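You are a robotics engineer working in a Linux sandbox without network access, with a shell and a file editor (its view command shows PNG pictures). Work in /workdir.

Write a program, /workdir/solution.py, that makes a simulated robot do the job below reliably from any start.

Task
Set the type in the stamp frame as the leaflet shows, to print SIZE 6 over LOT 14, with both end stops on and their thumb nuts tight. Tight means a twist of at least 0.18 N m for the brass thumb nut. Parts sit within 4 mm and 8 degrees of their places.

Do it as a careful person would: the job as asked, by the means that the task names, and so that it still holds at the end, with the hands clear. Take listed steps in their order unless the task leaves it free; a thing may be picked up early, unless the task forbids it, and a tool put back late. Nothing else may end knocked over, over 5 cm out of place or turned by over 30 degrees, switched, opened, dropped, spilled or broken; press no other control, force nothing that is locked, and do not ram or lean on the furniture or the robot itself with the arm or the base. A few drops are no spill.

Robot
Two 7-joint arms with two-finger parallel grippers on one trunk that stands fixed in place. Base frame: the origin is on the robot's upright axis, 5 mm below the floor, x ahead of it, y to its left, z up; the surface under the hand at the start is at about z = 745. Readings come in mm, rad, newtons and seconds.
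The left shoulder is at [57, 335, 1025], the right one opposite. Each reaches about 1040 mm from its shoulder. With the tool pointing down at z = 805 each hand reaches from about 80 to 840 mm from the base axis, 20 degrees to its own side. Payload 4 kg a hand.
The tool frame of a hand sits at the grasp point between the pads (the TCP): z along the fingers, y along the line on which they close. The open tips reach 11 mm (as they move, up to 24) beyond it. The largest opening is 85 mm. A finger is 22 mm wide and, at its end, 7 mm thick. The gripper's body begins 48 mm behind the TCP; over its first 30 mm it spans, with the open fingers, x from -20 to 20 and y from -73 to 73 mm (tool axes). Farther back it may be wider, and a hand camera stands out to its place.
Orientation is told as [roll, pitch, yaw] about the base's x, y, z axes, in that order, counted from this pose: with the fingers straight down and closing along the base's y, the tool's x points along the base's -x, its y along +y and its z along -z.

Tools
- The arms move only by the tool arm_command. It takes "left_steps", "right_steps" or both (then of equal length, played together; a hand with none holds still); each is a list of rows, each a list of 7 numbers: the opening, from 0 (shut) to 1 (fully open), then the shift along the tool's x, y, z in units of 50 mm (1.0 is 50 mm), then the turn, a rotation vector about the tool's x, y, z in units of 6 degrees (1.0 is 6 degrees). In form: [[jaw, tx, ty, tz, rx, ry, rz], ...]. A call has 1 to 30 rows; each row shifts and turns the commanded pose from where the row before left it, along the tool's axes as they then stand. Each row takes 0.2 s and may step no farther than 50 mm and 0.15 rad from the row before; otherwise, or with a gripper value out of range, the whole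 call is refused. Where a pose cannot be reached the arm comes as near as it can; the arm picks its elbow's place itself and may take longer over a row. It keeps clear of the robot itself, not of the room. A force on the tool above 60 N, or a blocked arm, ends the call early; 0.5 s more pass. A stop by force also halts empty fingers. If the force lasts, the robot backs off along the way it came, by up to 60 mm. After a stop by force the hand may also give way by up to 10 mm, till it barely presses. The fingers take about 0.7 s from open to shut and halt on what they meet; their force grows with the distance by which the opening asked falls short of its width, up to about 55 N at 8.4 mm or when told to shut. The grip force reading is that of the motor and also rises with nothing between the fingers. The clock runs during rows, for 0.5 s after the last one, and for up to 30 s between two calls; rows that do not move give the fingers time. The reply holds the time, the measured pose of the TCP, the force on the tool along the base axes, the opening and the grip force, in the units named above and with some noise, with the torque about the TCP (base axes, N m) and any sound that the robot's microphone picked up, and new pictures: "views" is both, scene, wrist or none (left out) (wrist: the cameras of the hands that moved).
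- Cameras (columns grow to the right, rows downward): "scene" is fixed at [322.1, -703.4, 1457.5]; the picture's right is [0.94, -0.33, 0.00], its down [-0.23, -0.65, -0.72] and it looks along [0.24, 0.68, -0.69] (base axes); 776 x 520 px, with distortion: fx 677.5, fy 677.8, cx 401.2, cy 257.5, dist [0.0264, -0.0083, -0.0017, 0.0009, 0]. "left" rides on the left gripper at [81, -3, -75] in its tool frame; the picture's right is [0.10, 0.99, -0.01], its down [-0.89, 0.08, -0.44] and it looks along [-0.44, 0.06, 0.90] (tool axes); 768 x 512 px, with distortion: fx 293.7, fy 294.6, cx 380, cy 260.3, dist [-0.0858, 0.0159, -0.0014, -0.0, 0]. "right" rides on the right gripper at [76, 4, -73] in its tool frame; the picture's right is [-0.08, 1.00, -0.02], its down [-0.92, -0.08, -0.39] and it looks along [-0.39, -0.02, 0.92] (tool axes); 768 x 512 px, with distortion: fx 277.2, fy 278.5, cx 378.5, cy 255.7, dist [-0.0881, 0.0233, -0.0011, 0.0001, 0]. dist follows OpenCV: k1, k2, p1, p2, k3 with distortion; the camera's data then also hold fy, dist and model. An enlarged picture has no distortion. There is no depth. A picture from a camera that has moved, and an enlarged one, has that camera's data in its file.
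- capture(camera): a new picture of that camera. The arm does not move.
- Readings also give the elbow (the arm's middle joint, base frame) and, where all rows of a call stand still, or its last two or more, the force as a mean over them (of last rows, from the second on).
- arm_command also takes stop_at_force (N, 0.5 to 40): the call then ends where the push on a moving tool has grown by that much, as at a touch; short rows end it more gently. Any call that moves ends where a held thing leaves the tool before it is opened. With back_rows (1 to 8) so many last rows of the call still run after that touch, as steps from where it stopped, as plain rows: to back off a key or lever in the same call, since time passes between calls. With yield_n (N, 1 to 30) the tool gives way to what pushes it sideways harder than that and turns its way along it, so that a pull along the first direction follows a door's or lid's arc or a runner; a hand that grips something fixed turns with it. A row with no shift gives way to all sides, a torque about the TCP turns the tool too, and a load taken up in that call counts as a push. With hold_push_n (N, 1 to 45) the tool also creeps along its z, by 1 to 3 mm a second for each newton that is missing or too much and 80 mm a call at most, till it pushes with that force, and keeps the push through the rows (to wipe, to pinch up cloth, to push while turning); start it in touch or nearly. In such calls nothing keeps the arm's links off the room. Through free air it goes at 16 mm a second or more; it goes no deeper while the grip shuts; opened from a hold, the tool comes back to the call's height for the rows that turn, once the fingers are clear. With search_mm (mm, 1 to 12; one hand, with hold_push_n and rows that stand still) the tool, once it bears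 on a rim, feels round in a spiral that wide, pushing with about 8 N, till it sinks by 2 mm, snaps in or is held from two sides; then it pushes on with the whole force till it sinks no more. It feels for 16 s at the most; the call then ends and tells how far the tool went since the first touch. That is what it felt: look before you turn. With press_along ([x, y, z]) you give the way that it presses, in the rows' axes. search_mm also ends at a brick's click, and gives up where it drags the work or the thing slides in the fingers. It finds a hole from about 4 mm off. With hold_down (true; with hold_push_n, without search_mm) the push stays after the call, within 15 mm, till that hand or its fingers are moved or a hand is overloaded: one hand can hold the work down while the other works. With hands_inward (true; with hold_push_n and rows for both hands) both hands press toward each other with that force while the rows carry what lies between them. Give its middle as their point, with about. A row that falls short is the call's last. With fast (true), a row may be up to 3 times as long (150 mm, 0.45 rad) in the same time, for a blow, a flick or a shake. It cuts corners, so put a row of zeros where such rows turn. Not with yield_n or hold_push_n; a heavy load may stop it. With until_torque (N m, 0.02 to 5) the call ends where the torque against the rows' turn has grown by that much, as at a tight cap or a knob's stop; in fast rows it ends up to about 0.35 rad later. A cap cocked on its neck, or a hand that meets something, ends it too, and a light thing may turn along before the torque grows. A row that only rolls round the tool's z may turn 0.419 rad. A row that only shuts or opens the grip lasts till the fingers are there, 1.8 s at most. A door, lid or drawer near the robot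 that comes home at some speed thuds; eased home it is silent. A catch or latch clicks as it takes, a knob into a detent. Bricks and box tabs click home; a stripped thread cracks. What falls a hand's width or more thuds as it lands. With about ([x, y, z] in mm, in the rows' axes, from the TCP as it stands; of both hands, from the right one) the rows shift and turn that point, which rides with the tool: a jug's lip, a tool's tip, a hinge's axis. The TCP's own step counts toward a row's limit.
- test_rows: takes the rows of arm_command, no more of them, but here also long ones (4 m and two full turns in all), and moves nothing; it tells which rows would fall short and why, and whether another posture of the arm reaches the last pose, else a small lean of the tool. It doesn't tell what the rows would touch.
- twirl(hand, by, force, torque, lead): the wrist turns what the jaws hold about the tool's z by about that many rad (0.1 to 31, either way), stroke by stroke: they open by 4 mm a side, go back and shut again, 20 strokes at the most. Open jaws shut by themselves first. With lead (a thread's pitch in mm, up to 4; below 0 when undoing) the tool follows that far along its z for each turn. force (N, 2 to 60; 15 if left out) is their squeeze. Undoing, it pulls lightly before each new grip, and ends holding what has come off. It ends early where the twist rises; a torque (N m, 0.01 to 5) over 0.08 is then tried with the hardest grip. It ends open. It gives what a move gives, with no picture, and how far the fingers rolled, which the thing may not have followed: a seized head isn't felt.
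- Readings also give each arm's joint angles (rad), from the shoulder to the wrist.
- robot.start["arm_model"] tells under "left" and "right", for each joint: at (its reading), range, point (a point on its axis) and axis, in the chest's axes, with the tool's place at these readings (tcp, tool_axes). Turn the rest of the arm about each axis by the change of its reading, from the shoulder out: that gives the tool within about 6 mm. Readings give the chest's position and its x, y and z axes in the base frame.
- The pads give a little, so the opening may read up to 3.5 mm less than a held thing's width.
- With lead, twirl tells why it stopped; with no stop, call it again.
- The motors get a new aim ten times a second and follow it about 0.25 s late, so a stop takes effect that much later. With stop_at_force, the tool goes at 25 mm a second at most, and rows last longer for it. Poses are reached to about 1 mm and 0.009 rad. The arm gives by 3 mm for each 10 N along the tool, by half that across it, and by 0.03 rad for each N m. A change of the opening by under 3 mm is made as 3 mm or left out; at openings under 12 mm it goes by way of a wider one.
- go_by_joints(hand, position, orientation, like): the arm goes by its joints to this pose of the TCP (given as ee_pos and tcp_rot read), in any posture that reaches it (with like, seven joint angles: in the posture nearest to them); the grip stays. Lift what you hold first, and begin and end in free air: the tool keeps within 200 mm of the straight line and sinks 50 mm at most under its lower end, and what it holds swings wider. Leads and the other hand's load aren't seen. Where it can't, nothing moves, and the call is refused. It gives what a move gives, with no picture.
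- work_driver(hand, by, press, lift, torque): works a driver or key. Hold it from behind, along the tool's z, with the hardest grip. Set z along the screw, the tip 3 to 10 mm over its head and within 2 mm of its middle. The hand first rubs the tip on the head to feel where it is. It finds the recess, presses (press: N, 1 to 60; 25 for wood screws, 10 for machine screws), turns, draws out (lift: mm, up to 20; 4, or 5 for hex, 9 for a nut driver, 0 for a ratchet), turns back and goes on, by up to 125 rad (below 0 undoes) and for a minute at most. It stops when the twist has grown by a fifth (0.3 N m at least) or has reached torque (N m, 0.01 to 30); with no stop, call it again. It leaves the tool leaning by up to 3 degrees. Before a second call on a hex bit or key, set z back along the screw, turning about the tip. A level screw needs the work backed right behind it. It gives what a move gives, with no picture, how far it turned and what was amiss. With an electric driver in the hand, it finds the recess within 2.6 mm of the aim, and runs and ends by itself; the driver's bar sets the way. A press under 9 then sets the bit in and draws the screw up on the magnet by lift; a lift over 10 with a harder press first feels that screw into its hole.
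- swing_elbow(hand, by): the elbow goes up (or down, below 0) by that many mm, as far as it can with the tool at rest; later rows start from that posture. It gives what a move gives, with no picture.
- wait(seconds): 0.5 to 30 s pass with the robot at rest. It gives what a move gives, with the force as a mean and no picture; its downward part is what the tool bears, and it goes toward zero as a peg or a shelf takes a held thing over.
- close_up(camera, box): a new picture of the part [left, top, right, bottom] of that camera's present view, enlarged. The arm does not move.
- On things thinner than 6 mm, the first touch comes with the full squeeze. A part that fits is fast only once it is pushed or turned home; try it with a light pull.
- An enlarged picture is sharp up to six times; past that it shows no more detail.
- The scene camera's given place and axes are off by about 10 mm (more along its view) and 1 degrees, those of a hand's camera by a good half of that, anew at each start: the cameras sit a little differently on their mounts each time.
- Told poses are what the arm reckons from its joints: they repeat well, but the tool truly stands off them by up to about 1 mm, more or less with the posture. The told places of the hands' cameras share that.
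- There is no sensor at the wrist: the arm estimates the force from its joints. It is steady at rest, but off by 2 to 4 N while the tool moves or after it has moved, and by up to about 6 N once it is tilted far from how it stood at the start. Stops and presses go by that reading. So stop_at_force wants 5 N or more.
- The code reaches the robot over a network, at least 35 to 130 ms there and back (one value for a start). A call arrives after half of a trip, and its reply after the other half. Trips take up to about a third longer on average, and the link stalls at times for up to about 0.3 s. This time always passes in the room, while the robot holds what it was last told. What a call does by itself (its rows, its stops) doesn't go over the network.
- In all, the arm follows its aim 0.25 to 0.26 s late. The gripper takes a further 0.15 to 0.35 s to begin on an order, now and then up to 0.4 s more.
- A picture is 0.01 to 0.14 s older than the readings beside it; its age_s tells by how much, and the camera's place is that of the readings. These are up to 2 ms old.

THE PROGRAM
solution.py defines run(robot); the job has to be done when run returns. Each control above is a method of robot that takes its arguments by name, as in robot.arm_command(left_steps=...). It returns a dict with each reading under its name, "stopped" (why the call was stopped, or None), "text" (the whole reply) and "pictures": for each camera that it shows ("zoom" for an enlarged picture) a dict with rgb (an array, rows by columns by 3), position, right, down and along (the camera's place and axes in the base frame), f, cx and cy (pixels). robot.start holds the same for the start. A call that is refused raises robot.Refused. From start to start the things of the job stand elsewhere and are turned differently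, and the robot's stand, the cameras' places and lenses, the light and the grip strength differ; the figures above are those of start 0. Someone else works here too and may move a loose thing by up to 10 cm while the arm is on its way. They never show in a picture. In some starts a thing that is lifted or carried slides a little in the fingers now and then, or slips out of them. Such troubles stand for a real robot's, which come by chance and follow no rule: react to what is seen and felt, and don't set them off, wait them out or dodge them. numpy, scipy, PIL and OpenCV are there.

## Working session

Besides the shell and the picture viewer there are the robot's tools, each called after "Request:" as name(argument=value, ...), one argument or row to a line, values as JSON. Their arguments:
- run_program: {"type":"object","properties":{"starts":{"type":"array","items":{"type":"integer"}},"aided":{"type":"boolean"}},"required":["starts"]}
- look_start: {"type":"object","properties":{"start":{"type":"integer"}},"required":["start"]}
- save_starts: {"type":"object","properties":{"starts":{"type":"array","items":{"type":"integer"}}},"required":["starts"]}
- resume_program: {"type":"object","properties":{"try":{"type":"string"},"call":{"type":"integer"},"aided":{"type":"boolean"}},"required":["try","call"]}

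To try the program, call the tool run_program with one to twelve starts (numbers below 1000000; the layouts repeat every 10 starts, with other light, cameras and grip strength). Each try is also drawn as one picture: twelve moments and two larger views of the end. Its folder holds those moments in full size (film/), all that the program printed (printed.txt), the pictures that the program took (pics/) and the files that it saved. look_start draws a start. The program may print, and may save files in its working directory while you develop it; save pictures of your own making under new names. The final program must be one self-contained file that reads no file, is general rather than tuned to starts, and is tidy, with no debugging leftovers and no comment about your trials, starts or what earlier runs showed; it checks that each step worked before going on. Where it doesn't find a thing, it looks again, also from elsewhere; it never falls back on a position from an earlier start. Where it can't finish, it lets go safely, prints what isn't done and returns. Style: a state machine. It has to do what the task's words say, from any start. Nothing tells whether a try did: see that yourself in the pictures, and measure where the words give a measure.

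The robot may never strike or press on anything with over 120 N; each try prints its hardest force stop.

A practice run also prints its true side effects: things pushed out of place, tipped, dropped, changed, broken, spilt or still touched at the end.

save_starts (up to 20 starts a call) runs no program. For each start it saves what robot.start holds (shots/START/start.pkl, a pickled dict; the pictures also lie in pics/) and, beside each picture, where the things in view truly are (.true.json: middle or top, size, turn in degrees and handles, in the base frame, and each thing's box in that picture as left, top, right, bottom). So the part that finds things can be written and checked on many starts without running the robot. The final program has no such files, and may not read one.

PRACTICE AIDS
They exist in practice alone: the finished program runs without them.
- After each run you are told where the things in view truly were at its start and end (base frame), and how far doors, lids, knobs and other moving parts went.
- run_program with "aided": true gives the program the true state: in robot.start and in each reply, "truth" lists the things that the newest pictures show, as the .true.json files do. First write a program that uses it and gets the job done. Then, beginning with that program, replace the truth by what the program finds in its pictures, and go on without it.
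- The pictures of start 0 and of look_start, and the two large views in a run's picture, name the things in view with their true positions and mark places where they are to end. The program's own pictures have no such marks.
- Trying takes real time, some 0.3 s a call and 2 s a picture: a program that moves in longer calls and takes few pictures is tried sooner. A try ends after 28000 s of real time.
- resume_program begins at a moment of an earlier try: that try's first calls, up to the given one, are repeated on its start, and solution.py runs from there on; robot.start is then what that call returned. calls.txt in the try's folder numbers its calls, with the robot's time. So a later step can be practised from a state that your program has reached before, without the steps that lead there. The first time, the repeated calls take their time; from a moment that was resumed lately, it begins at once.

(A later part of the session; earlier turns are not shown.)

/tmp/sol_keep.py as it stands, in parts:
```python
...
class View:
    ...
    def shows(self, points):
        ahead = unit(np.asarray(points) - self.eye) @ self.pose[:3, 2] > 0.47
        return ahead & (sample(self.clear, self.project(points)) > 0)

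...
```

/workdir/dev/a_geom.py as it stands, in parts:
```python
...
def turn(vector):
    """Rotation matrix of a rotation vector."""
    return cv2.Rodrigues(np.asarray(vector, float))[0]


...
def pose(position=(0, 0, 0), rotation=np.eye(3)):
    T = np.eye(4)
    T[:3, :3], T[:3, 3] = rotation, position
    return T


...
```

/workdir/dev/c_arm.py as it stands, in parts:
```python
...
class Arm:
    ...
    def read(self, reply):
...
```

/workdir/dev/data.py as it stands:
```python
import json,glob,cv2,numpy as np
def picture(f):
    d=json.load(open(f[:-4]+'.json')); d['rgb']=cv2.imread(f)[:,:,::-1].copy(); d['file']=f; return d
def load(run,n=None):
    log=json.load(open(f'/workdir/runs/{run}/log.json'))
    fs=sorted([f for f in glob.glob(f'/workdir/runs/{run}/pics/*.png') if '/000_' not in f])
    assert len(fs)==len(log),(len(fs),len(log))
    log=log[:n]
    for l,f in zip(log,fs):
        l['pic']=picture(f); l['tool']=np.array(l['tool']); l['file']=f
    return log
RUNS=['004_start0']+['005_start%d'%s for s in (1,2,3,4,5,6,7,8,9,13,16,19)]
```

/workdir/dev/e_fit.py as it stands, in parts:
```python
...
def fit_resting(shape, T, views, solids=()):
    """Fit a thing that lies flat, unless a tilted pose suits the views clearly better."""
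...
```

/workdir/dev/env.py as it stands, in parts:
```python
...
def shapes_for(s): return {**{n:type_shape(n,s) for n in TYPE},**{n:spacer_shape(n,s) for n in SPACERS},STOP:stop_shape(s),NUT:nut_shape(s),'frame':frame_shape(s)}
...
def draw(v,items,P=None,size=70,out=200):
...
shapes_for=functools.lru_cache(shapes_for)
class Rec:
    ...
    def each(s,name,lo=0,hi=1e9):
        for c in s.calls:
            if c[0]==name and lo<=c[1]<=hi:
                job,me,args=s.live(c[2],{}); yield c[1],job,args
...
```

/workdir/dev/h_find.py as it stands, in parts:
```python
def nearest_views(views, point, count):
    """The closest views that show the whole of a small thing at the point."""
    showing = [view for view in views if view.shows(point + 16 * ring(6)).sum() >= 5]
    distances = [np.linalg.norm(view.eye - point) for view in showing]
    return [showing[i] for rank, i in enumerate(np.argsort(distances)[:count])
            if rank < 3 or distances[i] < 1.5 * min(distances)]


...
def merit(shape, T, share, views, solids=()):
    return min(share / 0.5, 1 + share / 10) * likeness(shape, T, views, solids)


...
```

Request:
run_program(
  starts=[47,50,43,44,46,48,51,52,59,65],
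  aided=true,
)

```text
start 47: the program ran to its end; ended at 984 s after 510 calls; force stops 0; side effects: none; picture: runs/026_start47/film.png
truly, at the start (base frame, mm): stamp frame middle [550.0, 64.0, 761.0], turned -86.0 degrees; letter s block middle [708.0, -12.0, 750.0], turned -61.0 degrees; letter i block middle [775.0, 142.0, 750.0], turned -10.0 degrees; letter z block middle [688.0, 313.0, 757.0], turned -136.0 degrees; letter e block middle [674.0, -74.0, 757.0], turned -113.0 degrees; wide spacer middle [721.0, 66.0, 748.0], turned 73.0 degrees; figure six block middle [453.0, -95.0, 750.0], turned 31.0 degrees; letter l block middle [411.0, 165.0, 750.0], turned -143.0 degrees; letter o block middle [783.0, -235.0, 750.0], turned -31.0 degrees; letter t block middle [523.0, 294.0, 750.0], turned -113.0 degrees; narrow spacer middle [764.0, -107.0, 748.0], turned 29.0 degrees; figure one block middle [737.0, 308.0, 757.0], turned -17.0 degrees; figure four block middle [507.0, -305.0, 750.0], turned -167.0 degrees; end stop middle [698.0, 203.0, 756.0], turned -1.0 degrees; end stop middle [449.0, 58.0, 748.0], turned -78.0 degrees; brass thumb nut middle [777.0, 255.0, 744.0], turned -83.0 degrees
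truly, at the end (base frame, mm): stamp frame middle [551.0, 64.0, 761.0], turned -86.0 degrees; letter s block middle [585.0, 4.0, 764.0], turned -86.0 degrees; letter i block middle [583.0, 19.0, 764.0], turned -86.0 degrees; letter z block middle [583.0, 34.0, 764.0], turned -86.0 degrees; letter e block middle [581.0, 53.0, 764.0], turned -86.0 degrees; wide spacer middle [579.0, 73.0, 762.0], turned 94.0 degrees; figure six block middle [578.0, 95.0, 764.0], turned -86.0 degrees; letter l block middle [527.0, -1.0, 764.0], turned -86.0 degrees; letter o block middle [525.0, 19.0, 764.0], turned -86.0 degrees; letter t block middle [524.0, 42.0, 764.0], turned -86.0 degrees; narrow spacer middle [522.0, 58.0, 762.0], turned -86.0 degrees; figure one block middle [522.0, 72.0, 764.0], turned -86.0 degrees; figure four block middle [520.0, 90.0, 764.0], turned -86.0 degrees; end stop middle [518.0, 118.0, 762.0], turned -86.0 degrees; end stop middle [577.0, 122.0, 762.0], turned -86.0 degrees; brass thumb nut middle [576.0, 123.0, 777.0], turned 9.0 degrees
SIZE 6 over LOT 14 is set and both nuts are tight.

start 50: the program ran to its end; ended at 1088 s after 526 calls; force stops 0; side effects: none; picture: runs/026_start50/film.png
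truly, at the start (base frame, mm): stamp frame middle [558.0, 12.0, 770.0], turned -88.0 degrees; letter s block middle [678.0, -339.0, 765.0], turned 113.0 degrees; letter i block middle [456.0, 116.0, 757.0], turned 155.0 degrees; letter z block middle [433.0, 49.0, 757.0], turned 27.0 degrees; letter e block middle [799.0, 149.0, 757.0], turned 173.0 degrees; wide spacer middle [836.0, 228.0, 755.0], turned 87.0 degrees; figure six block middle [411.0, -153.0, 757.0], turned 68.0 degrees; letter l block middle [737.0, 110.0, 765.0], turned -10.0 degrees; letter o block middle [689.0, -36.0, 757.0], turned 147.0 degrees; letter t block middle [699.0, 39.0, 757.0], turned -177.0 degrees; narrow spacer middle [746.0, -15.0, 755.0], turned 106.0 degrees; figure one block middle [711.0, 269.0, 765.0], turned 42.0 degrees; figure four block middle [444.0, -46.0, 757.0], turned -81.0 degrees; end stop middle [775.0, 281.0, 762.0], turned 8.0 degrees; end stop middle [497.0, -342.0, 755.0], turned -90.0 degrees; brass thumb nut middle [751.0, 182.0, 758.0], turned -99.0 degrees
truly, at the end (base frame, mm): stamp frame middle [558.0, 12.0, 770.0], turned -87.0 degrees; letter s block middle [594.0, -53.0, 772.0], turned 93.0 degrees; letter i block middle [593.0, -38.0, 772.0], turned 93.0 degrees; letter z block middle [592.0, -21.0, 772.0], turned 93.0 degrees; letter e block middle [591.0, -1.0, 772.0], turned -87.0 degrees; wide spacer middle [589.0, 21.0, 770.0], turned -87.0 degrees; figure six block middle [588.0, 45.0, 772.0], turned -87.0 degrees; letter l block middle [531.0, -58.0, 772.0], turned -87.0 degrees; letter o block middle [529.0, -36.0, 772.0], turned 93.0 degrees; letter t block middle [528.0, -12.0, 772.0], turned -87.0 degrees; narrow spacer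 middle [527.0, 7.0, 770.0], turned 93.0 degrees; figure one block middle [526.0, 21.0, 772.0], turned -87.0 degrees; figure four block middle [525.0, 41.0, 772.0], turned -87.0 degrees; end stop middle [524.0, 71.0, 770.0], turned -87.0 degrees; end stop middle [587.0, 75.0, 770.0], turned -87.0 degrees; brass thumb nut middle [587.0, 75.0, 786.0], turned -174.0 degrees
SIZE 6 over LOT 14 is set and both nuts are tight.

start 43: the program ran to its end; ended at 709 s after 306 calls; force stops 0; side effects: none; picture: runs/026_start43/film.png
truly, at the start (base frame, mm): stamp frame middle [593.0, 96.0, 767.0], turned -82.0 degrees; letter s block middle [725.0, 105.0, 754.0], turned -81.0 degrees; letter i block middle [729.0, -9.0, 754.0], turned 22.0 degrees; letter z block middle [584.0, -277.0, 754.0], turned 96.0 degrees; letter e block middle [600.0, 348.0, 762.0], turned 39.0 degrees; wide spacer middle [733.0, 52.0, 753.0], turned -89.0 degrees; figure six block middle [633.0, 240.0, 762.0], turned 67.0 degrees; letter l block middle [828.0, 364.0, 754.0], turned -58.0 degrees; letter o block middle [405.0, 20.0, 754.0], turned -140.0 degrees; letter t block middle [682.0, 374.0, 762.0], turned 88.0 degrees; narrow spacer middle [774.0, -180.0, 753.0], turned 110.0 degrees; figure one block middle [724.0, 154.0, 754.0], turned -176.0 degrees; figure four block middle [824.0, -195.0, 754.0], turned -7.0 degrees; end stop middle [430.0, 231.0, 753.0], turned -122.0 degrees; end stop middle [392.0, -48.0, 753.0], turned 158.0 degrees; brass thumb nut middle [526.0, 322.0, 756.0], turned 47.0 degrees
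truly, at the end (base frame, mm): stamp frame middle [593.0, 96.0, 767.0], turned -82.0 degrees; letter s block middle [631.0, 35.0, 769.0], turned -82.0 degrees; letter i block middle [729.0, -9.0, 754.0], turned 22.0 degrees; letter z block middle [584.0, -277.0, 754.0], turned 96.0 degrees; letter e block middle [600.0, 348.0, 762.0], turned 39.0 degrees; wide spacer middle [733.0, 52.0, 753.0], turned -89.0 degrees; figure six block middle [633.0, 240.0, 762.0], turned 67.0 degrees; letter l block middle [828.0, 364.0, 754.0], turned -58.0 degrees; letter o block middle [405.0, 20.0, 754.0], turned -140.0 degrees; letter t block middle [390.0, 135.0, 754.0], turned 117.0 degrees; narrow spacer middle [774.0, -180.0, 753.0], turned 110.0 degrees; figure one block middle [724.0, 154.0, 754.0], turned -176.0 degrees; figure four block middle [824.0, -195.0, 754.0], turned -7.0 degrees; end stop middle [430.0, 231.0, 753.0], turned -122.0 degrees; end stop middle [392.0, -48.0, 753.0], turned 158.0 degrees; brass thumb nut middle [421.0, -151.0, 749.0], turned 53.0 degrees
Not done: I, Z, E, wide spacer, 6, L, O, T, narrow spacer, 1, 4, end stop, end stop, thumb nut, thumb nut

start 44: the program ran to its end; ended at 982 s after 495 calls; force stops 0; side effects: none; picture: runs/026_start44/film.png
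truly, at the start (base frame, mm): stamp frame middle [507.0, 45.0, 759.0], turned -93.0 degrees; letter s block middle [798.0, -64.0, 746.0], turned 170.0 degrees; letter i block middle [639.0, -62.0, 746.0], turned -102.0 degrees; letter z block middle [702.0, -331.0, 746.0], turned -63.0 degrees; letter e block middle [577.0, 292.0, 746.0], turned -38.0 degrees; wide spacer middle [658.0, 21.0, 744.0], turned -5.0 degrees; figure six block middle [792.0, 3.0, 746.0], turned 12.0 degrees; letter l block middle [808.0, 217.0, 754.0], turned 178.0 degrees; letter o block middle [527.0, -316.0, 746.0], turned -23.0 degrees; letter t block middle [621.0, 185.0, 754.0], turned 93.0 degrees; narrow spacer middle [723.0, -40.0, 744.0], turned -47.0 degrees; figure one block middle [523.0, -137.0, 746.0], turned -157.0 degrees; figure four block middle [762.0, -182.0, 754.0], turned -89.0 degrees; end stop middle [670.0, 311.0, 752.0], turned 101.0 degrees; end stop middle [737.0, 61.0, 744.0], turned 67.0 degrees; brass thumb nut middle [708.0, 346.0, 741.0], turned -3.0 degrees
truly, at the end (base frame, mm): stamp frame middle [508.0, 46.0, 759.0], turned -92.0 degrees; letter s block middle [538.0, -26.0, 762.0], turned -92.0 degrees; letter i block middle [538.0, -10.0, 762.0], turned -92.0 degrees; letter z block middle [540.0, 8.0, 762.0], turned -92.0 degrees; letter e block middle [541.0, 29.0, 762.0], turned -92.0 degrees; wide spacer middle [542.0, 52.0, 760.0], turned -92.0 degrees; figure six block middle [542.0, 77.0, 762.0], turned -93.0 degrees; letter l block middle [472.0, -25.0, 762.0], turned -92.0 degrees; letter o block middle [472.0, -2.0, 762.0], turned -92.0 degrees; letter t block middle [474.0, 24.0, 762.0], turned -92.0 degrees; narrow spacer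 middle [474.0, 43.0, 760.0], turned -92.0 degrees; figure one block middle [475.0, 58.0, 762.0], turned -92.0 degrees; figure four block middle [476.0, 79.0, 762.0], turned -92.0 degrees; end stop middle [544.0, 107.0, 760.0], turned 87.0 degrees; end stop middle [477.0, 111.0, 760.0], turned 87.0 degrees; brass thumb nut middle [477.0, 111.0, 777.0], turned -66.0 degrees
SIZE 6 over LOT 14 is set and both nuts are tight.

start 46: the program ran to its end; ended at 965 s after 519 calls; force stops 0; side effects: none; picture: runs/026_start46/film.png
truly, at the start (base frame, mm): stamp frame middle [541.0, 72.0, 761.0], turned -169.0 degrees; letter s block middle [841.0, -98.0, 746.0], turned 145.0 degrees; letter i block middle [615.0, -88.0, 757.0], turned 81.0 degrees; letter z block middle [743.0, -163.0, 757.0], turned -121.0 degrees; letter e block middle [524.0, 313.0, 748.0], turned -114.0 degrees; wide spacer middle [678.0, 419.0, 755.0], turned 99.0 degrees; figure six block middle [709.0, -316.0, 748.0], turned -40.0 degrees; letter l block middle [830.0, 380.0, 748.0], turned 10.0 degrees; letter o block middle [457.0, 231.0, 748.0], turned 2.0 degrees; letter t block middle [757.0, 421.0, 757.0], turned -20.0 degrees; narrow spacer middle [583.0, -37.0, 746.0], turned 9.0 degrees; figure one block middle [708.0, 110.0, 748.0], turned 165.0 degrees; figure four block middle [508.0, -197.0, 748.0], turned -34.0 degrees; end stop middle [424.0, 285.0, 746.0], turned -11.0 degrees; end stop middle [768.0, 133.0, 746.0], turned -26.0 degrees; brass thumb nut middle [614.0, 393.0, 750.0], turned 178.0 degrees
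truly, at the end (base frame, mm): stamp frame middle [541.0, 72.0, 761.0], turned -169.0 degrees; letter s block middle [481.0, 27.0, 763.0], turned -169.0 degrees; letter i block middle [496.0, 30.0, 763.0], turned 11.0 degrees; letter z block middle [513.0, 34.0, 763.0], turned -169.0 degrees; letter e block middle [533.0, 38.0, 763.0], turned -169.0 degrees; wide spacer middle [554.0, 43.0, 761.0], turned 11.0 degrees; figure six block middle [578.0, 46.0, 763.0], turned -169.0 degrees; letter l block middle [467.0, 90.0, 763.0], turned -169.0 degrees; letter o block middle [488.0, 94.0, 763.0], turned 11.0 degrees; letter t block middle [513.0, 99.0, 763.0], turned -169.0 degrees; narrow spacer middle [531.0, 102.0, 761.0], turned 11.0 degrees; figure one block middle [545.0, 105.0, 763.0], turned -169.0 degrees; figure four block middle [565.0, 110.0, 763.0], turned -169.0 degrees; end stop middle [608.0, 53.0, 761.0], turned 11.0 degrees; end stop middle [595.0, 115.0, 761.0], turned 11.0 degrees; brass thumb nut middle [608.0, 53.0, 778.0], turned 59.0 degrees
SIZE 6 over LOT 14 is set and both nuts are tight.

start 48: the program ran to its end; ended at 1035 s after 525 calls; force stops 0; side effects: none; picture: runs/026_start48/film.png
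truly, at the start (base frame, mm): stamp frame middle [578.0, 139.0, 763.0], turned -73.0 degrees; letter s block middle [575.0, -138.0, 759.0], turned -162.0 degrees; letter i block middle [772.0, 63.0, 751.0], turned -168.0 degrees; letter z block middle [723.0, -247.0, 751.0], turned -19.0 degrees; letter e block middle [705.0, 199.0, 751.0], turned 17.0 degrees; wide spacer middle [526.0, 323.0, 753.0], turned 23.0 degrees; figure six block middle [444.0, -109.0, 751.0], turned 49.0 degrees; letter l block middle [648.0, 348.0, 759.0], turned -33.0 degrees; letter o block middle [525.0, -44.0, 751.0], turned -169.0 degrees; letter t block middle [717.0, 140.0, 751.0], turned -147.0 degrees; narrow spacer middle [836.0, -211.0, 749.0], turned 100.0 degrees; figure one block middle [783.0, 183.0, 751.0], turned -134.0 degrees; figure four block middle [723.0, -145.0, 759.0], turned 14.0 degrees; end stop middle [700.0, 381.0, 757.0], turned 35.0 degrees; end stop middle [856.0, -143.0, 749.0], turned -176.0 degrees; brass thumb nut middle [582.0, 440.0, 753.0], turned 123.0 degrees
truly, at the end (base frame, mm): stamp frame middle [578.0, 139.0, 763.0], turned -72.0 degrees; letter s block middle [628.0, 87.0, 766.0], turned -72.0 degrees; letter i block middle [624.0, 101.0, 766.0], turned -72.0 degrees; letter z block middle [618.0, 117.0, 766.0], turned 108.0 degrees; letter e block middle [612.0, 136.0, 766.0], turned -72.0 degrees; wide spacer middle [605.0, 155.0, 764.0], turned -72.0 degrees; figure six block middle [598.0, 178.0, 766.0], turned -72.0 degrees; letter l block middle [570.0, 66.0, 766.0], turned -72.0 degrees; letter o block middle [564.0, 86.0, 766.0], turned -72.0 degrees; letter t block middle [556.0, 109.0, 766.0], turned -72.0 degrees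; narrow spacer middle [551.0, 126.0, 764.0], turned 108.0 degrees; figure one block middle [546.0, 139.0, 766.0], turned -72.0 degrees; figure four block middle [540.0, 158.0, 766.0], turned -72.0 degrees; end stop middle [589.0, 205.0, 764.0], turned -72.0 degrees; end stop middle [531.0, 186.0, 764.0], turned -72.0 degrees; brass thumb nut middle [589.0, 205.0, 780.0], turned -55.0 degrees
SIZE 6 over LOT 14 is set and both nuts are tight.

start 51: the program ran to its end; ended at 1054 s after 506 calls; force stops 0; side effects: none; picture: runs/026_start51/film.png
truly, at the start (base frame, mm): stamp frame middle [544.0, -19.0, 770.0], turned -90.0 degrees; letter s block middle [876.0, -205.0, 757.0], turned -65.0 degrees; letter i block middle [650.0, 3.0, 757.0], turned 33.0 degrees; letter z block middle [739.0, -162.0, 765.0], turned -13.0 degrees; letter e block middle [697.0, 232.0, 765.0], turned 92.0 degrees; wide spacer middle [618.0, 315.0, 763.0], turned 52.0 degrees; figure six block middle [715.0, 38.0, 757.0], turned 5.0 degrees; letter l block middle [657.0, 85.0, 757.0], turned -24.0 degrees; letter o block middle [494.0, 184.0, 757.0], turned -157.0 degrees; letter t block middle [582.0, 155.0, 762.0], turned -54.0 degrees; narrow spacer middle [652.0, -62.0, 755.0], turned 12.0 degrees; figure one block middle [694.0, 315.0, 765.0], turned -88.0 degrees; figure four block middle [769.0, -251.0, 765.0], turned -64.0 degrees; end stop middle [771.0, 161.0, 763.0], turned 127.0 degrees; end stop middle [537.0, -328.0, 755.0], turned -177.0 degrees; brass thumb nut middle [662.0, 309.0, 759.0], turned -36.0 degrees
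truly, at the end (base frame, mm): stamp frame middle [544.0, -19.0, 770.0], turned -90.0 degrees; letter s block middle [577.0, -88.0, 773.0], turned -90.0 degrees; letter i block middle [577.0, -72.0, 773.0], turned -90.0 degrees; letter z block middle [577.0, -55.0, 773.0], turned -90.0 degrees; letter e block middle [577.0, -34.0, 773.0], turned -90.0 degrees; wide spacer middle [577.0, -12.0, 771.0], turned -90.0 degrees; figure six block middle [577.0, 13.0, 773.0], turned -90.0 degrees; letter l block middle [512.0, -90.0, 773.0], turned -90.0 degrees; letter o block middle [512.0, -68.0, 773.0], turned -90.0 degrees; letter t block middle [512.0, -42.0, 773.0], turned -90.0 degrees; narrow spacer middle [511.0, -23.0, 771.0], turned 90.0 degrees; figure one block middle [512.0, -9.0, 773.0], turned -90.0 degrees; figure four block middle [512.0, 12.0, 773.0], turned -90.0 degrees; end stop middle [576.0, 43.0, 771.0], turned 90.0 degrees; end stop middle [511.0, 45.0, 771.0], turned -90.0 degrees; brass thumb nut middle [576.0, 44.0, 788.0], turned -76.0 degrees
SIZE 6 over LOT 14 is set and both nuts are tight.

start 52: the program ran to its end; ended at 1146 s after 537 calls; force stops 0; side effects: none; picture: runs/026_start52/film.png
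truly, at the start (base frame, mm): stamp frame middle [519.0, 59.0, 759.0], turned -157.0 degrees; letter s block middle [731.0, 83.0, 745.0], turned -89.0 degrees; letter i block middle [548.0, -170.0, 753.0], turned -155.0 degrees; letter z block middle [714.0, -80.0, 753.0], turned -56.0 degrees; letter e block middle [739.0, 264.0, 753.0], turned -38.0 degrees; wide spacer middle [455.0, 194.0, 743.0], turned -82.0 degrees; figure six block middle [679.0, 107.0, 745.0], turned -145.0 degrees; letter l block middle [506.0, 322.0, 745.0], turned -65.0 degrees; letter o block middle [628.0, -232.0, 753.0], turned 76.0 degrees; letter t block middle [752.0, 137.0, 745.0], turned 67.0 degrees; narrow spacer middle [762.0, 33.0, 743.0], turned 26.0 degrees; figure one block middle [703.0, 360.0, 753.0], turned -134.0 degrees; figure four block middle [848.0, -215.0, 745.0], turned 176.0 degrees; end stop middle [712.0, 9.0, 743.0], turned 79.0 degrees; end stop middle [410.0, -286.0, 743.0], turned -7.0 degrees; brass thumb nut middle [372.0, 236.0, 739.0], turned -17.0 degrees
truly, at the end (base frame, mm): stamp frame middle [520.0, 60.0, 759.0], turned -157.0 degrees; letter s block middle [468.0, 2.0, 761.0], turned -157.0 degrees; letter i block middle [483.0, 8.0, 761.0], turned -157.0 degrees; letter z block middle [499.0, 15.0, 761.0], turned 23.0 degrees; letter e block middle [519.0, 23.0, 761.0], turned -157.0 degrees; wide spacer middle [540.0, 32.0, 759.0], turned -157.0 degrees; figure six block middle [563.0, 42.0, 761.0], turned -157.0 degrees; letter l block middle [441.0, 62.0, 761.0], turned -157.0 degrees; letter o block middle [462.0, 71.0, 761.0], turned 23.0 degrees; letter t block middle [485.0, 82.0, 761.0], turned -157.0 degrees; narrow spacer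 middle [503.0, 89.0, 759.0], turned 23.0 degrees; figure one block middle [517.0, 95.0, 761.0], turned -157.0 degrees; figure four block middle [536.0, 103.0, 761.0], turned -157.0 degrees; end stop middle [591.0, 54.0, 759.0], turned 23.0 degrees; end stop middle [567.0, 115.0, 759.0], turned 24.0 degrees; brass thumb nut middle [566.0, 115.0, 776.0], turned 72.0 degrees
SIZE 6 over LOT 14 is set and both nuts are tight.

start 59: the program ran to its end; ended at 971 s after 516 calls; force stops 0; side effects: none; picture: runs/026_start59/film.png
truly, at the start (base frame, mm): stamp frame middle [479.0, 57.0, 754.0], turned -178.0 degrees; letter s block middle [643.0, -53.0, 750.0], turned 80.0 degrees; letter i block middle [647.0, 138.0, 742.0], turned -25.0 degrees; letter z block middle [711.0, 107.0, 742.0], turned 31.0 degrees; letter e block middle [763.0, 341.0, 750.0], turned 22.0 degrees; wide spacer middle [817.0, 340.0, 746.0], turned 23.0 degrees; figure six block middle [838.0, -218.0, 742.0], turned 173.0 degrees; letter l block middle [614.0, 65.0, 742.0], turned 153.0 degrees; letter o block middle [449.0, 200.0, 742.0], turned -161.0 degrees; letter t block middle [721.0, 45.0, 742.0], turned -171.0 degrees; narrow spacer middle [787.0, -281.0, 740.0], turned 169.0 degrees; figure one block middle [655.0, -1.0, 742.0], turned 88.0 degrees; figure four block middle [432.0, -218.0, 742.0], turned -108.0 degrees; end stop middle [629.0, 393.0, 748.0], turned 2.0 degrees; end stop middle [436.0, -153.0, 740.0], turned 118.0 degrees; brass thumb nut middle [741.0, 233.0, 744.0], turned 152.0 degrees
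truly, at the end (base frame, mm): stamp frame middle [480.0, 57.0, 754.0], turned -178.0 degrees; letter s block middle [416.0, 23.0, 757.0], turned -178.0 degrees; letter i block middle [431.0, 24.0, 757.0], turned 2.0 degrees; letter z block middle [447.0, 24.0, 757.0], turned 2.0 degrees; letter e block middle [467.0, 26.0, 757.0], turned -178.0 degrees; wide spacer middle [488.0, 26.0, 755.0], turned -178.0 degrees; figure six block middle [511.0, 27.0, 757.0], turned -178.0 degrees; letter l block middle [412.0, 84.0, 757.0], turned -178.0 degrees; letter o block middle [433.0, 86.0, 757.0], turned -178.0 degrees; letter t block middle [457.0, 87.0, 757.0], turned -178.0 degrees; narrow spacer middle [475.0, 87.0, 755.0], turned -178.0 degrees; figure one block middle [489.0, 88.0, 757.0], turned -178.0 degrees; figure four block middle [508.0, 89.0, 757.0], turned -178.0 degrees; end stop middle [541.0, 29.0, 755.0], turned 2.0 degrees; end stop middle [538.0, 90.0, 755.0], turned -178.0 degrees; brass thumb nut middle [538.0, 90.0, 771.0], turned -18.0 degrees
SIZE 6 over LOT 14 is set and both nuts are tight.

start 65: the program ran to its end; ended at 1045 s after 534 calls; force stops 0; side effects: none; picture: runs/026_start65/film.png
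truly, at the start (base frame, mm): stamp frame middle [518.0, 16.0, 761.0], turned -30.0 degrees; letter s block middle [675.0, 8.0, 749.0], turned -54.0 degrees; letter i block middle [453.0, 155.0, 749.0], turned 92.0 degrees; letter z block middle [574.0, 127.0, 757.0], turned -66.0 degrees; letter e block middle [576.0, 198.0, 757.0], turned -28.0 degrees; wide spacer middle [664.0, -184.0, 755.0], turned 63.0 degrees; figure six block middle [711.0, 254.0, 757.0], turned -55.0 degrees; letter l block middle [781.0, -36.0, 749.0], turned -74.0 degrees; letter o block middle [565.0, -254.0, 754.0], turned 56.0 degrees; letter t block middle [717.0, 348.0, 749.0], turned -71.0 degrees; narrow spacer middle [631.0, -249.0, 755.0], turned -114.0 degrees; figure one block middle [820.0, 266.0, 749.0], turned -135.0 degrees; figure four block middle [533.0, -169.0, 749.0], turned -80.0 degrees; end stop middle [686.0, 187.0, 755.0], turned -112.0 degrees; end stop middle [728.0, -233.0, 755.0], turned 73.0 degrees; brass thumb nut middle [500.0, 245.0, 743.0], turned 27.0 degrees
truly, at the end (base frame, mm): stamp frame middle [519.0, 16.0, 761.0], turned -30.0 degrees; letter s block middle [587.0, 10.0, 763.0], turned -30.0 degrees; letter i block middle [575.0, 18.0, 763.0], turned 150.0 degrees; letter z block middle [562.0, 26.0, 763.0], turned -30.0 degrees; letter e block middle [545.0, 35.0, 763.0], turned -30.0 degrees; wide spacer middle [528.0, 45.0, 761.0], turned 150.0 degrees; figure six block middle [508.0, 56.0, 763.0], turned -30.0 degrees; letter l block middle [560.0, -40.0, 763.0], turned -30.0 degrees; letter o block middle [542.0, -30.0, 763.0], turned 150.0 degrees; letter t block middle [522.0, -19.0, 763.0], turned -30.0 degrees; narrow spacer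 middle [508.0, -11.0, 761.0], turned -30.0 degrees; figure one block middle [496.0, -4.0, 763.0], turned -30.0 degrees; figure four block middle [481.0, 5.0, 763.0], turned -30.0 degrees; end stop middle [456.0, 19.0, 761.0], turned -30.0 degrees; end stop middle [486.0, 69.0, 761.0], turned 150.0 degrees; brass thumb nut middle [485.0, 70.0, 776.0], turned 115.0 degrees
SIZE 6 over LOT 14 is set and both nuts are tight.
```

```bash
cd /workdir; grep -v "  mv " runs/026_start43/log.txt | cut -c1-200 | head -90
```

```text
   0 #0 SURVEY None
  25 #7 cal [0.59 0.76 0.98 0.98 0.98 0.98 0.98 0.98]
  51 #14 cal [0.61 0.75 0.99 0.99 0.99 0.99 0.99 0.69]
  77 #14 frame [591.59488828  95.55120268 742.15988365] 0.5830256438481298 0.9794946915845827
 128 #14   faces narrow spacer [0.52 0.27 0.22]
 129 #14   faces wide spacer [0.46 0.38 0.32]
 131 #14   faces thumb nut [0.41 0.32 0.23]
 166 #14   faces thumb nut [0.43 0.4  0.35]
 166 #14 pool [('Z', 0.99, array([ 584, -276,  754]), 1.0), ('O', 0.95, array([404,  21, 754]), 1.0), ('6', 0.95, array([631, 239, 761]), 1.0), ('E', 0.96, array([599, 348, 758]), 1.0), ('L', 0.96, ar
 166 #14 CHOOSE None
 167 #14  plan S left True 2.3 31.34 [[0.0, 0.0, -1.0], [0.0, -0.0, 24.38]]
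 167 #14 APPROACH S
 183 #15   refit S 0.78 0.97 [724.  103.5 755.3] [ 0.9 -1.7  0. ] 0.002
 184 #16   refit S 0.81 0.93 [724.3 103.  755.3] [ 0.2 -0.5  0. ] 0.005
 184 #16 GRASP S
 186 #16   width 31.2 -0.14
 186 #16 CARRY S
 188 #16 SET S
 190 #18   zoom None
 190 #18   held 0.85 0.85 [-0.3  0.6  1.6] [-0.02   0.002 -0.024]
 190 #18   frame 0.74 [591.9  94.8 742.1] [ 0.3 -0.8 -0.1] 0.003
 192 #20   zoom None
 192 #20   held 0.9 0.9 [-0.3 -0.3  0.4] [-0.002  0.001 -0.008]
 192 #20   frame 0.76 [591.8  94.7 742.3] [-0.1 -0.   0.2] 0.001
 196 #20   short 1.3
 197 #20   slid [0.5 0.  1. ]
 198 #20 CHECK S
 199 #21   frame 0.71 [591.7  94.6 742.2] [-0.1 -0.1 -0. ] 0.001
 199 #21   confirm S 0.77 0.92 [-0.5 -0.2  0. ] 0.016
 199 #21 CHOOSE S
 200 #21  plan I left False 6.3 34.34 [[0.0, -0.25, -0.97], [-2.5, 5.77, 22.66]]
 200 #21 APPROACH I
 203 #22   refit I 0.34 0.56 [669.9 375.5 756.1] [0.3 1.2 0. ] 0.076
 203 #22 SEARCH I
 226 #27   faces I [0.27 0.26 0.25]
 226 #27 pool [('T', 0.98, array([681, 374, 760]), 1.0), ('E', 0.94, array([599, 348, 760]), 1.0), ('I', 0.78, array([603, 353, 758]), 1.0), ('I', 0.74, array([604, 353, 760]), 1.0), ('I', 0.63, array
 226 #27 CHOOSE I
 227 #27  plan I left False 7.0 31.34 [[0.34, 0.0, 0.94], [3.0, 0.0, -26.72]]
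 227 #27 APPROACH I
 234 #28   refit I 0.53 0.66 [608.6 355.8 759.3] [-0.4  0.1  0. ] 0.003
 236 #29   refit I 0.66 0.8 [606.8 355.9 759.3] [-1.8  0.2  0. ] 0.069
 236 #29 GRASP I
 237 #29   width 0.0 -31.34
 238 #29 SEARCH I
 253 #34   faces thumb nut [0.54 0.45 0.31]
 260 #34 pool [('E', 0.96, array([599, 347, 760]), 1.0), ('T', 0.92, array([681, 374, 761]), 1.0), ('thum', 0.89, array([525, 322, 756]), 1.0), ('I', 0.66, array([668, 379, 760]), 1.0), ('I', 0.66, ar
 260 #34 CHOOSE I
 261 #34  plan I left False 12.7 34.34 [[0.0, 0.25, -0.97], [-7.5, -5.77, 22.66]]
 261 #34 APPROACH I
 268 #35   refit I 0.38 0.02 [669.8 379.7 759.7] [1.3 0.4 0. ] 0.127
 268 #35 SEARCH I
 290 #40 pool [('T', 0.98, array([682, 374, 760]), 1.0), ('E', 0.95, array([599, 348, 760]), 1.0), ('I', 0.72, array([671, 369, 759]), 1.0), ('I', 0.71, array([673, 372, 758]), 0.9), ('I', 0.64, array
 290 #40 CHOOSE I
 292 #40  plan I left False 15.5 34.34 [[0.0, -0.25, -0.97], [-2.5, 5.77, 22.66]]
 292 #40 APPROACH I
 299 #41   refit I 0.48 0.8 [670.7 368.6 759.5] [-0.  -0.4  0. ] 0.055
 300 #42   refit I 0.09 0.15 [669.6 368.7 759.5] [-1.1  0.1  0. ] 0.079
 300 #42 SEARCH I
 322 #47   faces I [0.37 0.36 0.  ]
 322 #47 pool [('E', 0.96, array([599, 348, 760]), 1.0), ('T', 0.97, array([675, 297, 761]), 1.0), ('I', 0.73, array([531, 225, 745]), 0.0), ('I', 0.62, array([687, 488, 752]), -1.0), ('I', 0.63, arra
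 322 #47 CHOOSE I
 326 #47  plan I left False 15.9 23.51 [[0.98, 0.17, 0.0], [-24.59, -7.24, 1.22]]
 326 #47 APPROACH I
 334 #48   refit I 0.52 0.85 [530.4 225.9 745.4] [-0.3  1.3  0. ] 0.001
 336 #49   refit I 0.5 0.76 [530.5 226.9 745.4] [0.1 1.  0. ] 0.001
 336 #49 GRASP I
 338 #49 SEARCH I
 352 #54   faces thumb nut [0.6  0.46 0.25]
 361 #54 pool [('6', 0.99, array([632, 239, 760]), 1.0), ('thum', 0.9, array([525, 321, 756]), 1.0), ('end ', 0.9, array([429, 230, 752]), 1.0), ('end ', 0.89, array([429, 230, 752]), 1.0), ('I', 0.54
 361 #54 CHOOSE I
 361 #54 SURVEY I
 396 #68   frame 0.58 [591.5  95.5 742.4] [-0.2  0.8  0.1] 0.003
 410 #68   faces narrow spacer [0.51 0.29 0.15]
 410 #68   faces thumb nut [0.41 0.33 0.21]
 410 #68   faces thumb nut [0.46 0.37 0.25]
 424 #68   faces wide spacer [0.44 0.38 0.26]
 425 #68   faces I [0.35 0.32 0.28]
 425 #68 pool [('Z', 0.99, array([ 584, -276,  754]), 1.0), ('O', 0.96, array([404,  20, 754]), 1.0), ('6', 0.97, array([631, 240, 760]), 1.0), ('T', 0.97, array([675, 297, 760]), 1.0), ('E', 0.97, ar
 425 #68 CHOOSE I
 426 #68 MAKE_ROOM I
 427 #68 APPROACH T
 442 #69   refit T 0.86 1.02 [676.1 297.3 760.4] [ 0.9 -0.2  0. ] 0.011
 444 #70   refit T 0.83 0.99 [676.5 297.5 760.4] [0.5 0.2 0. ] 0.004
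 444 #70 GRASP T
 445 #70   width 21.6 -0.14
 445 #70 CARRY T
 448 #70 PUT_ASIDE T
 449 #72   zoom None
 449 #72   held 0.88 0.88 [ 0.   0.2 -0.1] [ 0.001 -0.001  0.003]
 453 #73   refit T 0.79 1.02 [389.5 135.5 753.3] [-0.5  0.4  0. ] 0.008
```

```bash
cd /workdir; cat dev/g_relief.py dev/h_find.py; grep "pool" runs/026_start43/log.txt | sed -n '1p;8p' | sed 's/array//g' | cut -c1-2500; cat dev/t_find.py
```

```text
# ---------------------------------------------------------------- searching several views at once

ROOM_LOW, ROOM_HIGH = (200.0, -600.0), (1040.0, 620.0)
TABLE_RANGE = (705.0, 780.0)


class Relief:
    """The edges on which several views agree, in a grid of cells over the table.

    Each cell holds a complex number: its size tells how many views show an edge
    there, its angle is twice that of the edge's normal.
    """

    def __init__(self, views, low, high, cell, faintest=0.1):
        self.low, self.cell = np.array(low, float), np.array(cell, float)
        self.count = np.ceil((high - self.low) / self.cell).astype(int)
        x, y, levels = (self.low[i] + self.cell[i] * np.arange(self.count[i]) for i in range(3))
        ground = np.stack(np.broadcast_arrays(x[:, None], y, levels[0]), -1)
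        total = np.zeros((len(levels), len(x), len(y), 3), np.float32)
        for view in views:
            tone = sample(view.tone, view.project(ground))
            slope = sum(part * cv2.Sobel(tone, -1, *order, scale=0.25) for part, order in ((1, (0, 1)), (1j, (1, 0))))
            edges = (slope ** 2).mean(2)
            edges /= abs(edges) + faintest ** 2
            steepness = unit(view.eye - ground)[..., 2]
            weight = ndimage.minimum_filter(view.shows(ground), 3) * steepness ** 2
            layer = (np.dstack([edges.real, edges.imag, np.ones(edges.shape)]) * weight[..., None]).astype(np.float32)
            row, column, _ = (view.eye - self.low) / self.cell
            for sums, z in zip(total, levels):
                k = (view.eye[2] - z) / (view.eye[2] - levels[0])
                sums += cv2.warpAffine(layer, np.array([[k, 0, (1 - k) * column], [0, k, (1 - k) * row]]),
                                       (len(y), len(x)))
        self.edges = np.zeros(self.count, np.complex64)
        for level, sums in enumerate(total):
            mean = sums[..., :2] / (sums[..., 2:] + 0.4)
            mean -= cv2.GaussianBlur(mean, (0, 0), 5)
            self.edges[..., level] = mean[..., 0] + 1j * mean[..., 1]

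    def erase(self, solids):
        """Forget the edges of the things that are known."""
        for T, half in solids:
            outline = (apply(T, corners(-half - 2, half + 2)) - self.low) / self.cell
            low, high = np.clip([outline.min(0), outline.max(0) + 1], 0, self.count).astype(int)
            cells = np.mgrid[tuple(map(slice, low, high))].reshape(3, -1).T
            inside = (abs(apply(inverse(T), self.low + self.cell * cells)) < half + 2).all(1)
            self.edges[tuple(cells[inside].T)] = 0

    def points(self):
        """The places where the views clearly agree on an edge."""
        strength = abs(self.edges)
        best = strength.max(2)
        cells = np.argwhere((best > 0.35) & ((strength > best[..., None] - 0.15).sum(2) <= 5))
        return self.low + self.cell * np.c_[cells, strength.argmax(2)[tuple(cells.T)]]

    def spots(self, patterns, count):
        """The cells, seen from above, at which any of the patterns fits best."""
        top = np.take_along_axis(self.edges, abs(self.edges).argmax(2)[..., None], 2)[..., 0]
        size = [fft.next_fast_len(n + 30) for n in top.shape]
        spectrum, response = fft.fft2(top, size), np.zeros(size, np.float32)
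        for cells, codes in patterns:
            kernel = np.zeros(size, np.complex64)
            kernel[-cells[:, 0], -cells[:, 1]] = codes
            response = np.maximum(response, fft.ifft2(spectrum * fft.fft2(kernel)).real)
        response = response[:len(top), :top.shape[1]]
        peaks = np.argwhere((response == ndimage.maximum_filter(response, 11)) & (response > 0.1))
        return peaks[np.argsort(-response[tuple(peaks.T)])[:count]]

    def search(self, options, count):
        """For each likely spot, the options (shape, rotation) as (score, shape, pose), best first."""
        patterns, tops = [], []
        for shape, rotation in options:
            points, tangents, _, weights = shape.seen_from(5000 * rotation[2])
            points, codes = points @ rotation.T, -weights * (tangents @ rotation.T @ (1, -1j, 0)) ** 2
            tops.append(np.median(points[:, 2]) * Z)
            cells, first = np.unique(np.round((points - tops[-1]) / self.cell).astype(int), axis=0, return_index=True)
            patterns.append((cells, codes[first] / np.linalg.norm(codes[first])))
        cells, columns = np.unique(np.concatenate([p[0] for p in patterns]), axis=0, return_inverse=True)
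        starts = np.cumsum([0] + [len(p[0]) for p in patterns])
        matrix = sparse.csr_matrix((np.concatenate([p[1] for p in patterns]), columns.ravel(), starts), dtype=np.complex64)
        margin = abs(cells).max(0) + (2, 2, 0)
        rankings = []
        for spot in self.spots(patterns[::2], count):
            places = np.mgrid[-2:3, -2:3, :self.count[2]].reshape(3, -1).T
            rows = [np.arange(a - m, b + m) for a, b, m in zip((*spot, 0), (*spot + 1, self.count[2]), margin)]
            inside = [(row >= 0) & (row < n) for row, n in zip(rows, self.count)]
            block = self.edges[np.ix_(*(row * ok for row, ok in zip(rows, inside)))] * np.einsum("i,j,k->ijk", *inside)
            strides = np.array([block[0].size, block.shape[2], 1])
            scores = (matrix @ block.ravel()[(cells @ strides)[:, None] + (places + margin) @ strides]).real
            best = self.low + self.cell * (places[scores.argmax(1)] + (*spot, 0)) - tops
            rankings.append([(scores[i].max(), options[i][0], pose(best[i], options[i][1]))
                             for i in np.argsort(-scores.max(1))[:80]])
        return sorted(rankings, key=lambda ranking: -ranking[0][0])


def nearest_views(views, point, count):
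    """The closest views that show the whole of a small thing at the point."""
    showing = [view for view in views if view.shows(point + 16 * ring(6)).sum() >= 5]
    distances = [np.linalg.norm(view.eye - point) for view in showing]
    return [showing[i] for rank, i in enumerate(np.argsort(distances)[:count])
            if rank < 3 or distances[i] < 1.5 * min(distances)]


def find_frame(views):
    """The empty frame's pose, the share of its edges that the views show, and its scale."""
    low, high = np.add(TABLE_RANGE, RAIL_TOP)
    relief = Relief(views, (*ROOM_LOW, low), (*ROOM_HIGH, high), (2.5, 2.5, 3.0), 0.04)
    options = [(frame_shape(scale), turn(yaw * Z)) for yaw in np.radians(range(0, 180, 3)) for scale in (0.94, 1, 1.06)]
    found = [(np.eye(4), 0.0, 1.0)]
    for (_, shape, guess), *_ in relief.search(options, 8)[:1]:
        near = nearest_views(views, guess[:3, 3], 6)
        for flip, shift in itertools.product(HALF_TURNS[:2], (-11, -5, 0, 5, 11) if near else ()):
            T, scale = guess @ pose(shift * X, flip), shape.scale
            for reaches in ((5, 3), (2,), (1.5,)):
                T, _ = fit(frame_shape(scale), T, near, reaches, LEVEL)
                scale *= 1 + stretch(frame_shape(scale), T, near, [(1, 1, 1)])[0]
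            found.append((*fit(frame_shape(scale), T, near, (1.5,), LEVEL), scale))
    return max(found, key=lambda option: option[1])


def find_moved(shape, views, table):
    """Where a large thing now stands on the table, and the share of its edges that the views show."""
    relief = Relief(views, (*ROOM_LOW, table + 10), (*ROOM_HIGH, table + 55), (2.0, 2.0, 2.5), 0.06)
    found = [(np.eye(4), 0.0)]
    for ranking in relief.search([(shape, turn(yaw * Z)) for yaw in np.radians(range(0, 360, 2))], 8)[:2]:
        guess = pose((*ranking[0][2][:2, 3], table), ranking[0][2][:3, :3])
        near = nearest_views(views, guess[:3, 3], 6)
        found += [fit(shape, guess @ pose(shift * X, flip), near, (5, 3, 2, 1.5, 1.5), ON_TABLE)
                  for flip in HALF_TURNS[:2] for shift in (-7, 0, 7)]
    return max(found, key=lambda option: option[1])


def rotations(shape, tilts):
    """The ways in which a shape can look when tilted so and then turned about the vertical."""
    found = []
    for tilt, yaw in itertools.product(tilts, np.radians(range(0, 360, 10))):
        rotation = turn(yaw * Z) @ turn(tilt)
        if not any(shape.angle_between(rotation, other) < 0.1 for other in found):
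            found.append(rotation)
    return found


UPRIGHT = [0 * X]
TOPPLED = [angle * axis for axis in (X, Y) for angle in (0.4, -0.4, np.pi / 2, -np.pi / 2, np.pi)]


def merit(shape, T, share, views, solids=()):
    return min(share / 0.5, 1 + share / 10) * likeness(shape, T, views, solids)


def best_face(shape, T, views, solids, odds):
    """Of all the faces on which a thing may lie, the pose that suits the views best."""
    options, faces = [], []
    for rotation in sorted(Rotation.create_group("O").as_matrix(), key=np.trace, reverse=True):
        if all(shape.angle_between(rotation, other) > 0.1 for other in faces):
            faces.append(rotation)
    for start, rotation in itertools.product([T, levelled(T)][:1 + (abs(T[2, :3]).max() < 0.999)], faces):
        guess = start @ pose(rotation=rotation)
        guess[2, 3] += (abs(start[2, :3]) - abs(guess[2, :3])) @ shape.half
        guess, share = fit(shape, guess, views, (4, 3, 2, 1.5, 1), sliding(guess, (X, Y, Z), Z), solids)
        options.append((share * likeness(shape, guess, views, solids, True) * (odds(shape, guess) + 0.01), guess))
    LOG('  faces',shape.name,np.round([o[0] for o in options][:1]+sorted([o[0] for o in options][1:])[::-1][:2],2))
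    return max(options, key=lambda option: option[0])[1]


def find_things(relief, views, shapes, odds, solids):
    """Poses for the shapes, or None where there is none; `odds` tells how likely a pose is at all."""
    pool, found = [], [None] * len(shapes)

    def likely(shape, T):
        return all(gap(T, other)[0] > 11 for other in found if other is not None) and odds(shape, T)

    for tilts, tries, enough in ((UPRIGHT, 2, 0.8), (TOPPLED, 8, 0.55)):
        missing = dict.fromkeys(shape for shape, T in zip(shapes, found) if T is None)
        options = [(shape, rotation) for shape in missing for rotation in rotations(shape, tilts)]
        rankings = relief.search(options, 60) if options else []
        rankings = (ranking for ranking in rankings if any(likely(shape, T) for _, shape, T in ranking[:3]))
        for ranking in itertools.islice(rankings, len(missing) + 8):
            tried = []
            for _, shape, T in ranking:
                if len(tried) < tries and not any(shape is other and shape.angle_between(T[:3, :3], rotation) < 0.5
                                                  for other, rotation in tried):
                    tried.append((shape, T[:3, :3]))
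                    near = nearest_views(views, T[:3, 3], 6)
                    if len(near) >= 2:
                        T, share = fit_resting(shape, T, near, solids)
                        pool.append((merit(shape, T, share, near, solids) * odds(shape, T), share, shape, T, near))
        pool.sort(key=lambda option: -option[0] - 0.3 * option[1])
        for _, share, shape, T, near in pool:
            wanted = [i for i, other in enumerate(shapes) if other is shape and found[i] is None]
            if wanted and likely(shape, T) * merit(shape, T, share, near, solids) > enough:
                if shape.name in (*SPACERS, NUT) or (shape.name in TYPE and T[2, 2] < 0.7):
                    T = best_face(shape, T, near, solids, odds)
                found[wanted[0]], solids = T, solids + shape.solids(T)
    LOG('pool',[(p[2].name[:4],round(p[0],2),p[3][:3,3].round().astype(int),round(p[3][2,2],1)) for p in pool[:len(shapes)+4]],[T is not None for T in found])
    return found


 166 #14 pool [('Z', 0.99, ([ 584, -276,  754]), 1.0), ('O', 0.95, ([404,  21, 754]), 1.0), ('6', 0.95, ([631, 239, 761]), 1.0), ('E', 0.96, ([599, 348, 758]), 1.0), ('L', 0.96, ([827, 362, 753]), 1.0), ('T', 0.96, ([681, 374, 761]), 1.0), ('end ', 0.89, ([391, -47, 753]), 1.0), ('end ', 0.88, ([391, -47, 752]), 1.0), ('narr', 0.88, ([ 774, -178,  753]), 1.0), ('wide', 0.88, ([731,  53, 755]), 1.0), ('end ', 0.88, ([428, 231, 753]), 1.0), ('end ', 0.88, ([428, 230, 754]), 1.0), ('thum', 0.88, ([494,  84, 750]), 1.0), ('4', 0.84, ([ 824, -193,  754]), 1.0), ('1', 0.85, ([722, 154, 754]), 1.0), ('thum', 0.79, ([525, 322, 755]), 1.0), ('thum', 0.78, ([524, 321, 755]), 1.0), ('thum', 0.79, ([525, 321, 755]), 1.0), ('thum', 0.78, ([525, 322, 754]), 1.0), ('S', 0.77, ([723, 105, 755]), 1.0)] [True, True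, True, True, True, True, True, True, True, True, True, True, True, True, True, True]
 477 #79 pool [('E', 0.99, ([599, 348, 760]), 1.0), ('6', 0.97, ([632, 239, 760]), 1.0), ('I', 0.69, ([525, 373, 745]), 0.0), ('I', 0.69, ([525, 373, 745]), 0.0), ('I', 0.58, ([604, 354, 756]), 1.0), ('6', 0.53, ([631, 238, 760]), 1.0), ('I', 0.51, ([608, 356, 762]), -1.0)] [True, True, True]
# replays find_parts of runs and compares with the truth
exec(open('/workdir/dev/env.py').read())
L=[]
def LOG(*a,**k): L.append(a)
for run in sys.argv[1:]:
    run,*rg=run.split(':'); R=Rec(run)
    for n,job,args in R.each('find_parts',*map(int,rg)):
        sc=job.scene; sc.empty_places=getattr(sc,'empty_places',[]); views=args[0]; old={id(p):p.pose for p in sc.parts}; L.clear(); t0=time.time()
        if job.part is None or True: sc.find_parts(*args)
        tr=[t for v in views for t in R.truth.get(v.n,[]) if t['name'] in NAME]
        o=''
        for p in sc.parts:
            if p.seated: continue
            ts=[t for t in tr if NAME[t['name']]==p.shape.name]
            if p.lost: o+=' LOST %s%s'%(p.shape.name,[(t['centre'],t['tilt']) for t in ts[-1:]])
            elif p.pose is not old[id(p)] and tr:
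                if not ts: o+=' ?%s'%p.shape.name*(p.shape.name!=NUT); continue
                t=min(ts,key=lambda t:np.linalg.norm(t['centre']-p.pose[:3,3])); d=np.linalg.norm(t['centre']-p.pose[:3,3])
                tilt=np.degrees(np.arccos(np.clip(p.pose[2,2],-1,1))); e=abs(tilt-t['tilt'])
                if p.shape.name not in TYPE and p.shape.name!=NUT: e=min(e,abs(180-tilt-t['tilt']))
                if (d>4 or e>12) and not (p.shape.name==NUT and d>30): o+=' BAD %s d%.1f tilt%d/%d'%(p.shape.name,d,tilt,t['tilt'])
        print(run,n,'%ds'%(time.time()-t0),o,*['%s%s'%(l[1][:4],l[2]) for l in L if l[0]=='  faces' and ('spacer' in l[1] or 'nut' in l[1])],flush=True)
```

```bash
cd /workdir; cat > /tmp/a.py <<'E'
exec(open('/workdir/dev/env.py').read())
R=Rec('026_start43')
for n,job,args in R.each('find_parts',14,14):
    views=args[0]; P=np.array([728,-9,754.])
    sh=shapes_for(job.scene.scale)['I']; T=pose(P,turn(np.radians(22)*Z))
    ims=[draw(v,[],P,130,260) for v in views if v.shows(P)]
    print(len(ims))
    cv2.imwrite('/workdir/v/a.png',np.vstack([np.hstack((ims+[0*ims[0]]*15)[i:i+5]) for i in (0,5,10)]))
    T2,share=fit_resting(sh,T,nearest_views(views,P,5)); print(T2,share,merit(sh,T2,share,nearest_views(views,P,5),[]))
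E
python3 /tmp/a.py
```

```text
Traceback (most recent call last):
  File "/tmp/a.py", line 6, in <module>
    ims=[draw(v,[],P,130,260) for v in views if v.shows(P)]
                                                ~~~~~~~^^^
  File "/workdir/dev/b_view.py", line 45, in shows
    return ahead & (sample(self.clear, self.project(points)) > 0)
                    ~~~~~~^^^^^^^^^^^^^^^^^^^^^^^^^^^^^^^^^^
  File "/workdir/dev/b_view.py", line 66, in sample
    return values.reshape(-1, *image.shape[2:])[:len(flat)].reshape(*pixels.shape[:-1], *image.shape[2:])
           ~~~~~~~~~~~~~~~~~~~~~~~~~~~~~~~~~~~~~~~~~~~~~~~~~~~~~~~~^^^^^^^^^^^^^^^^^^^^^^^^^^^^^^^^^^^^^^
TypeError: reshape() takes exactly 1 argument (0 given)
```

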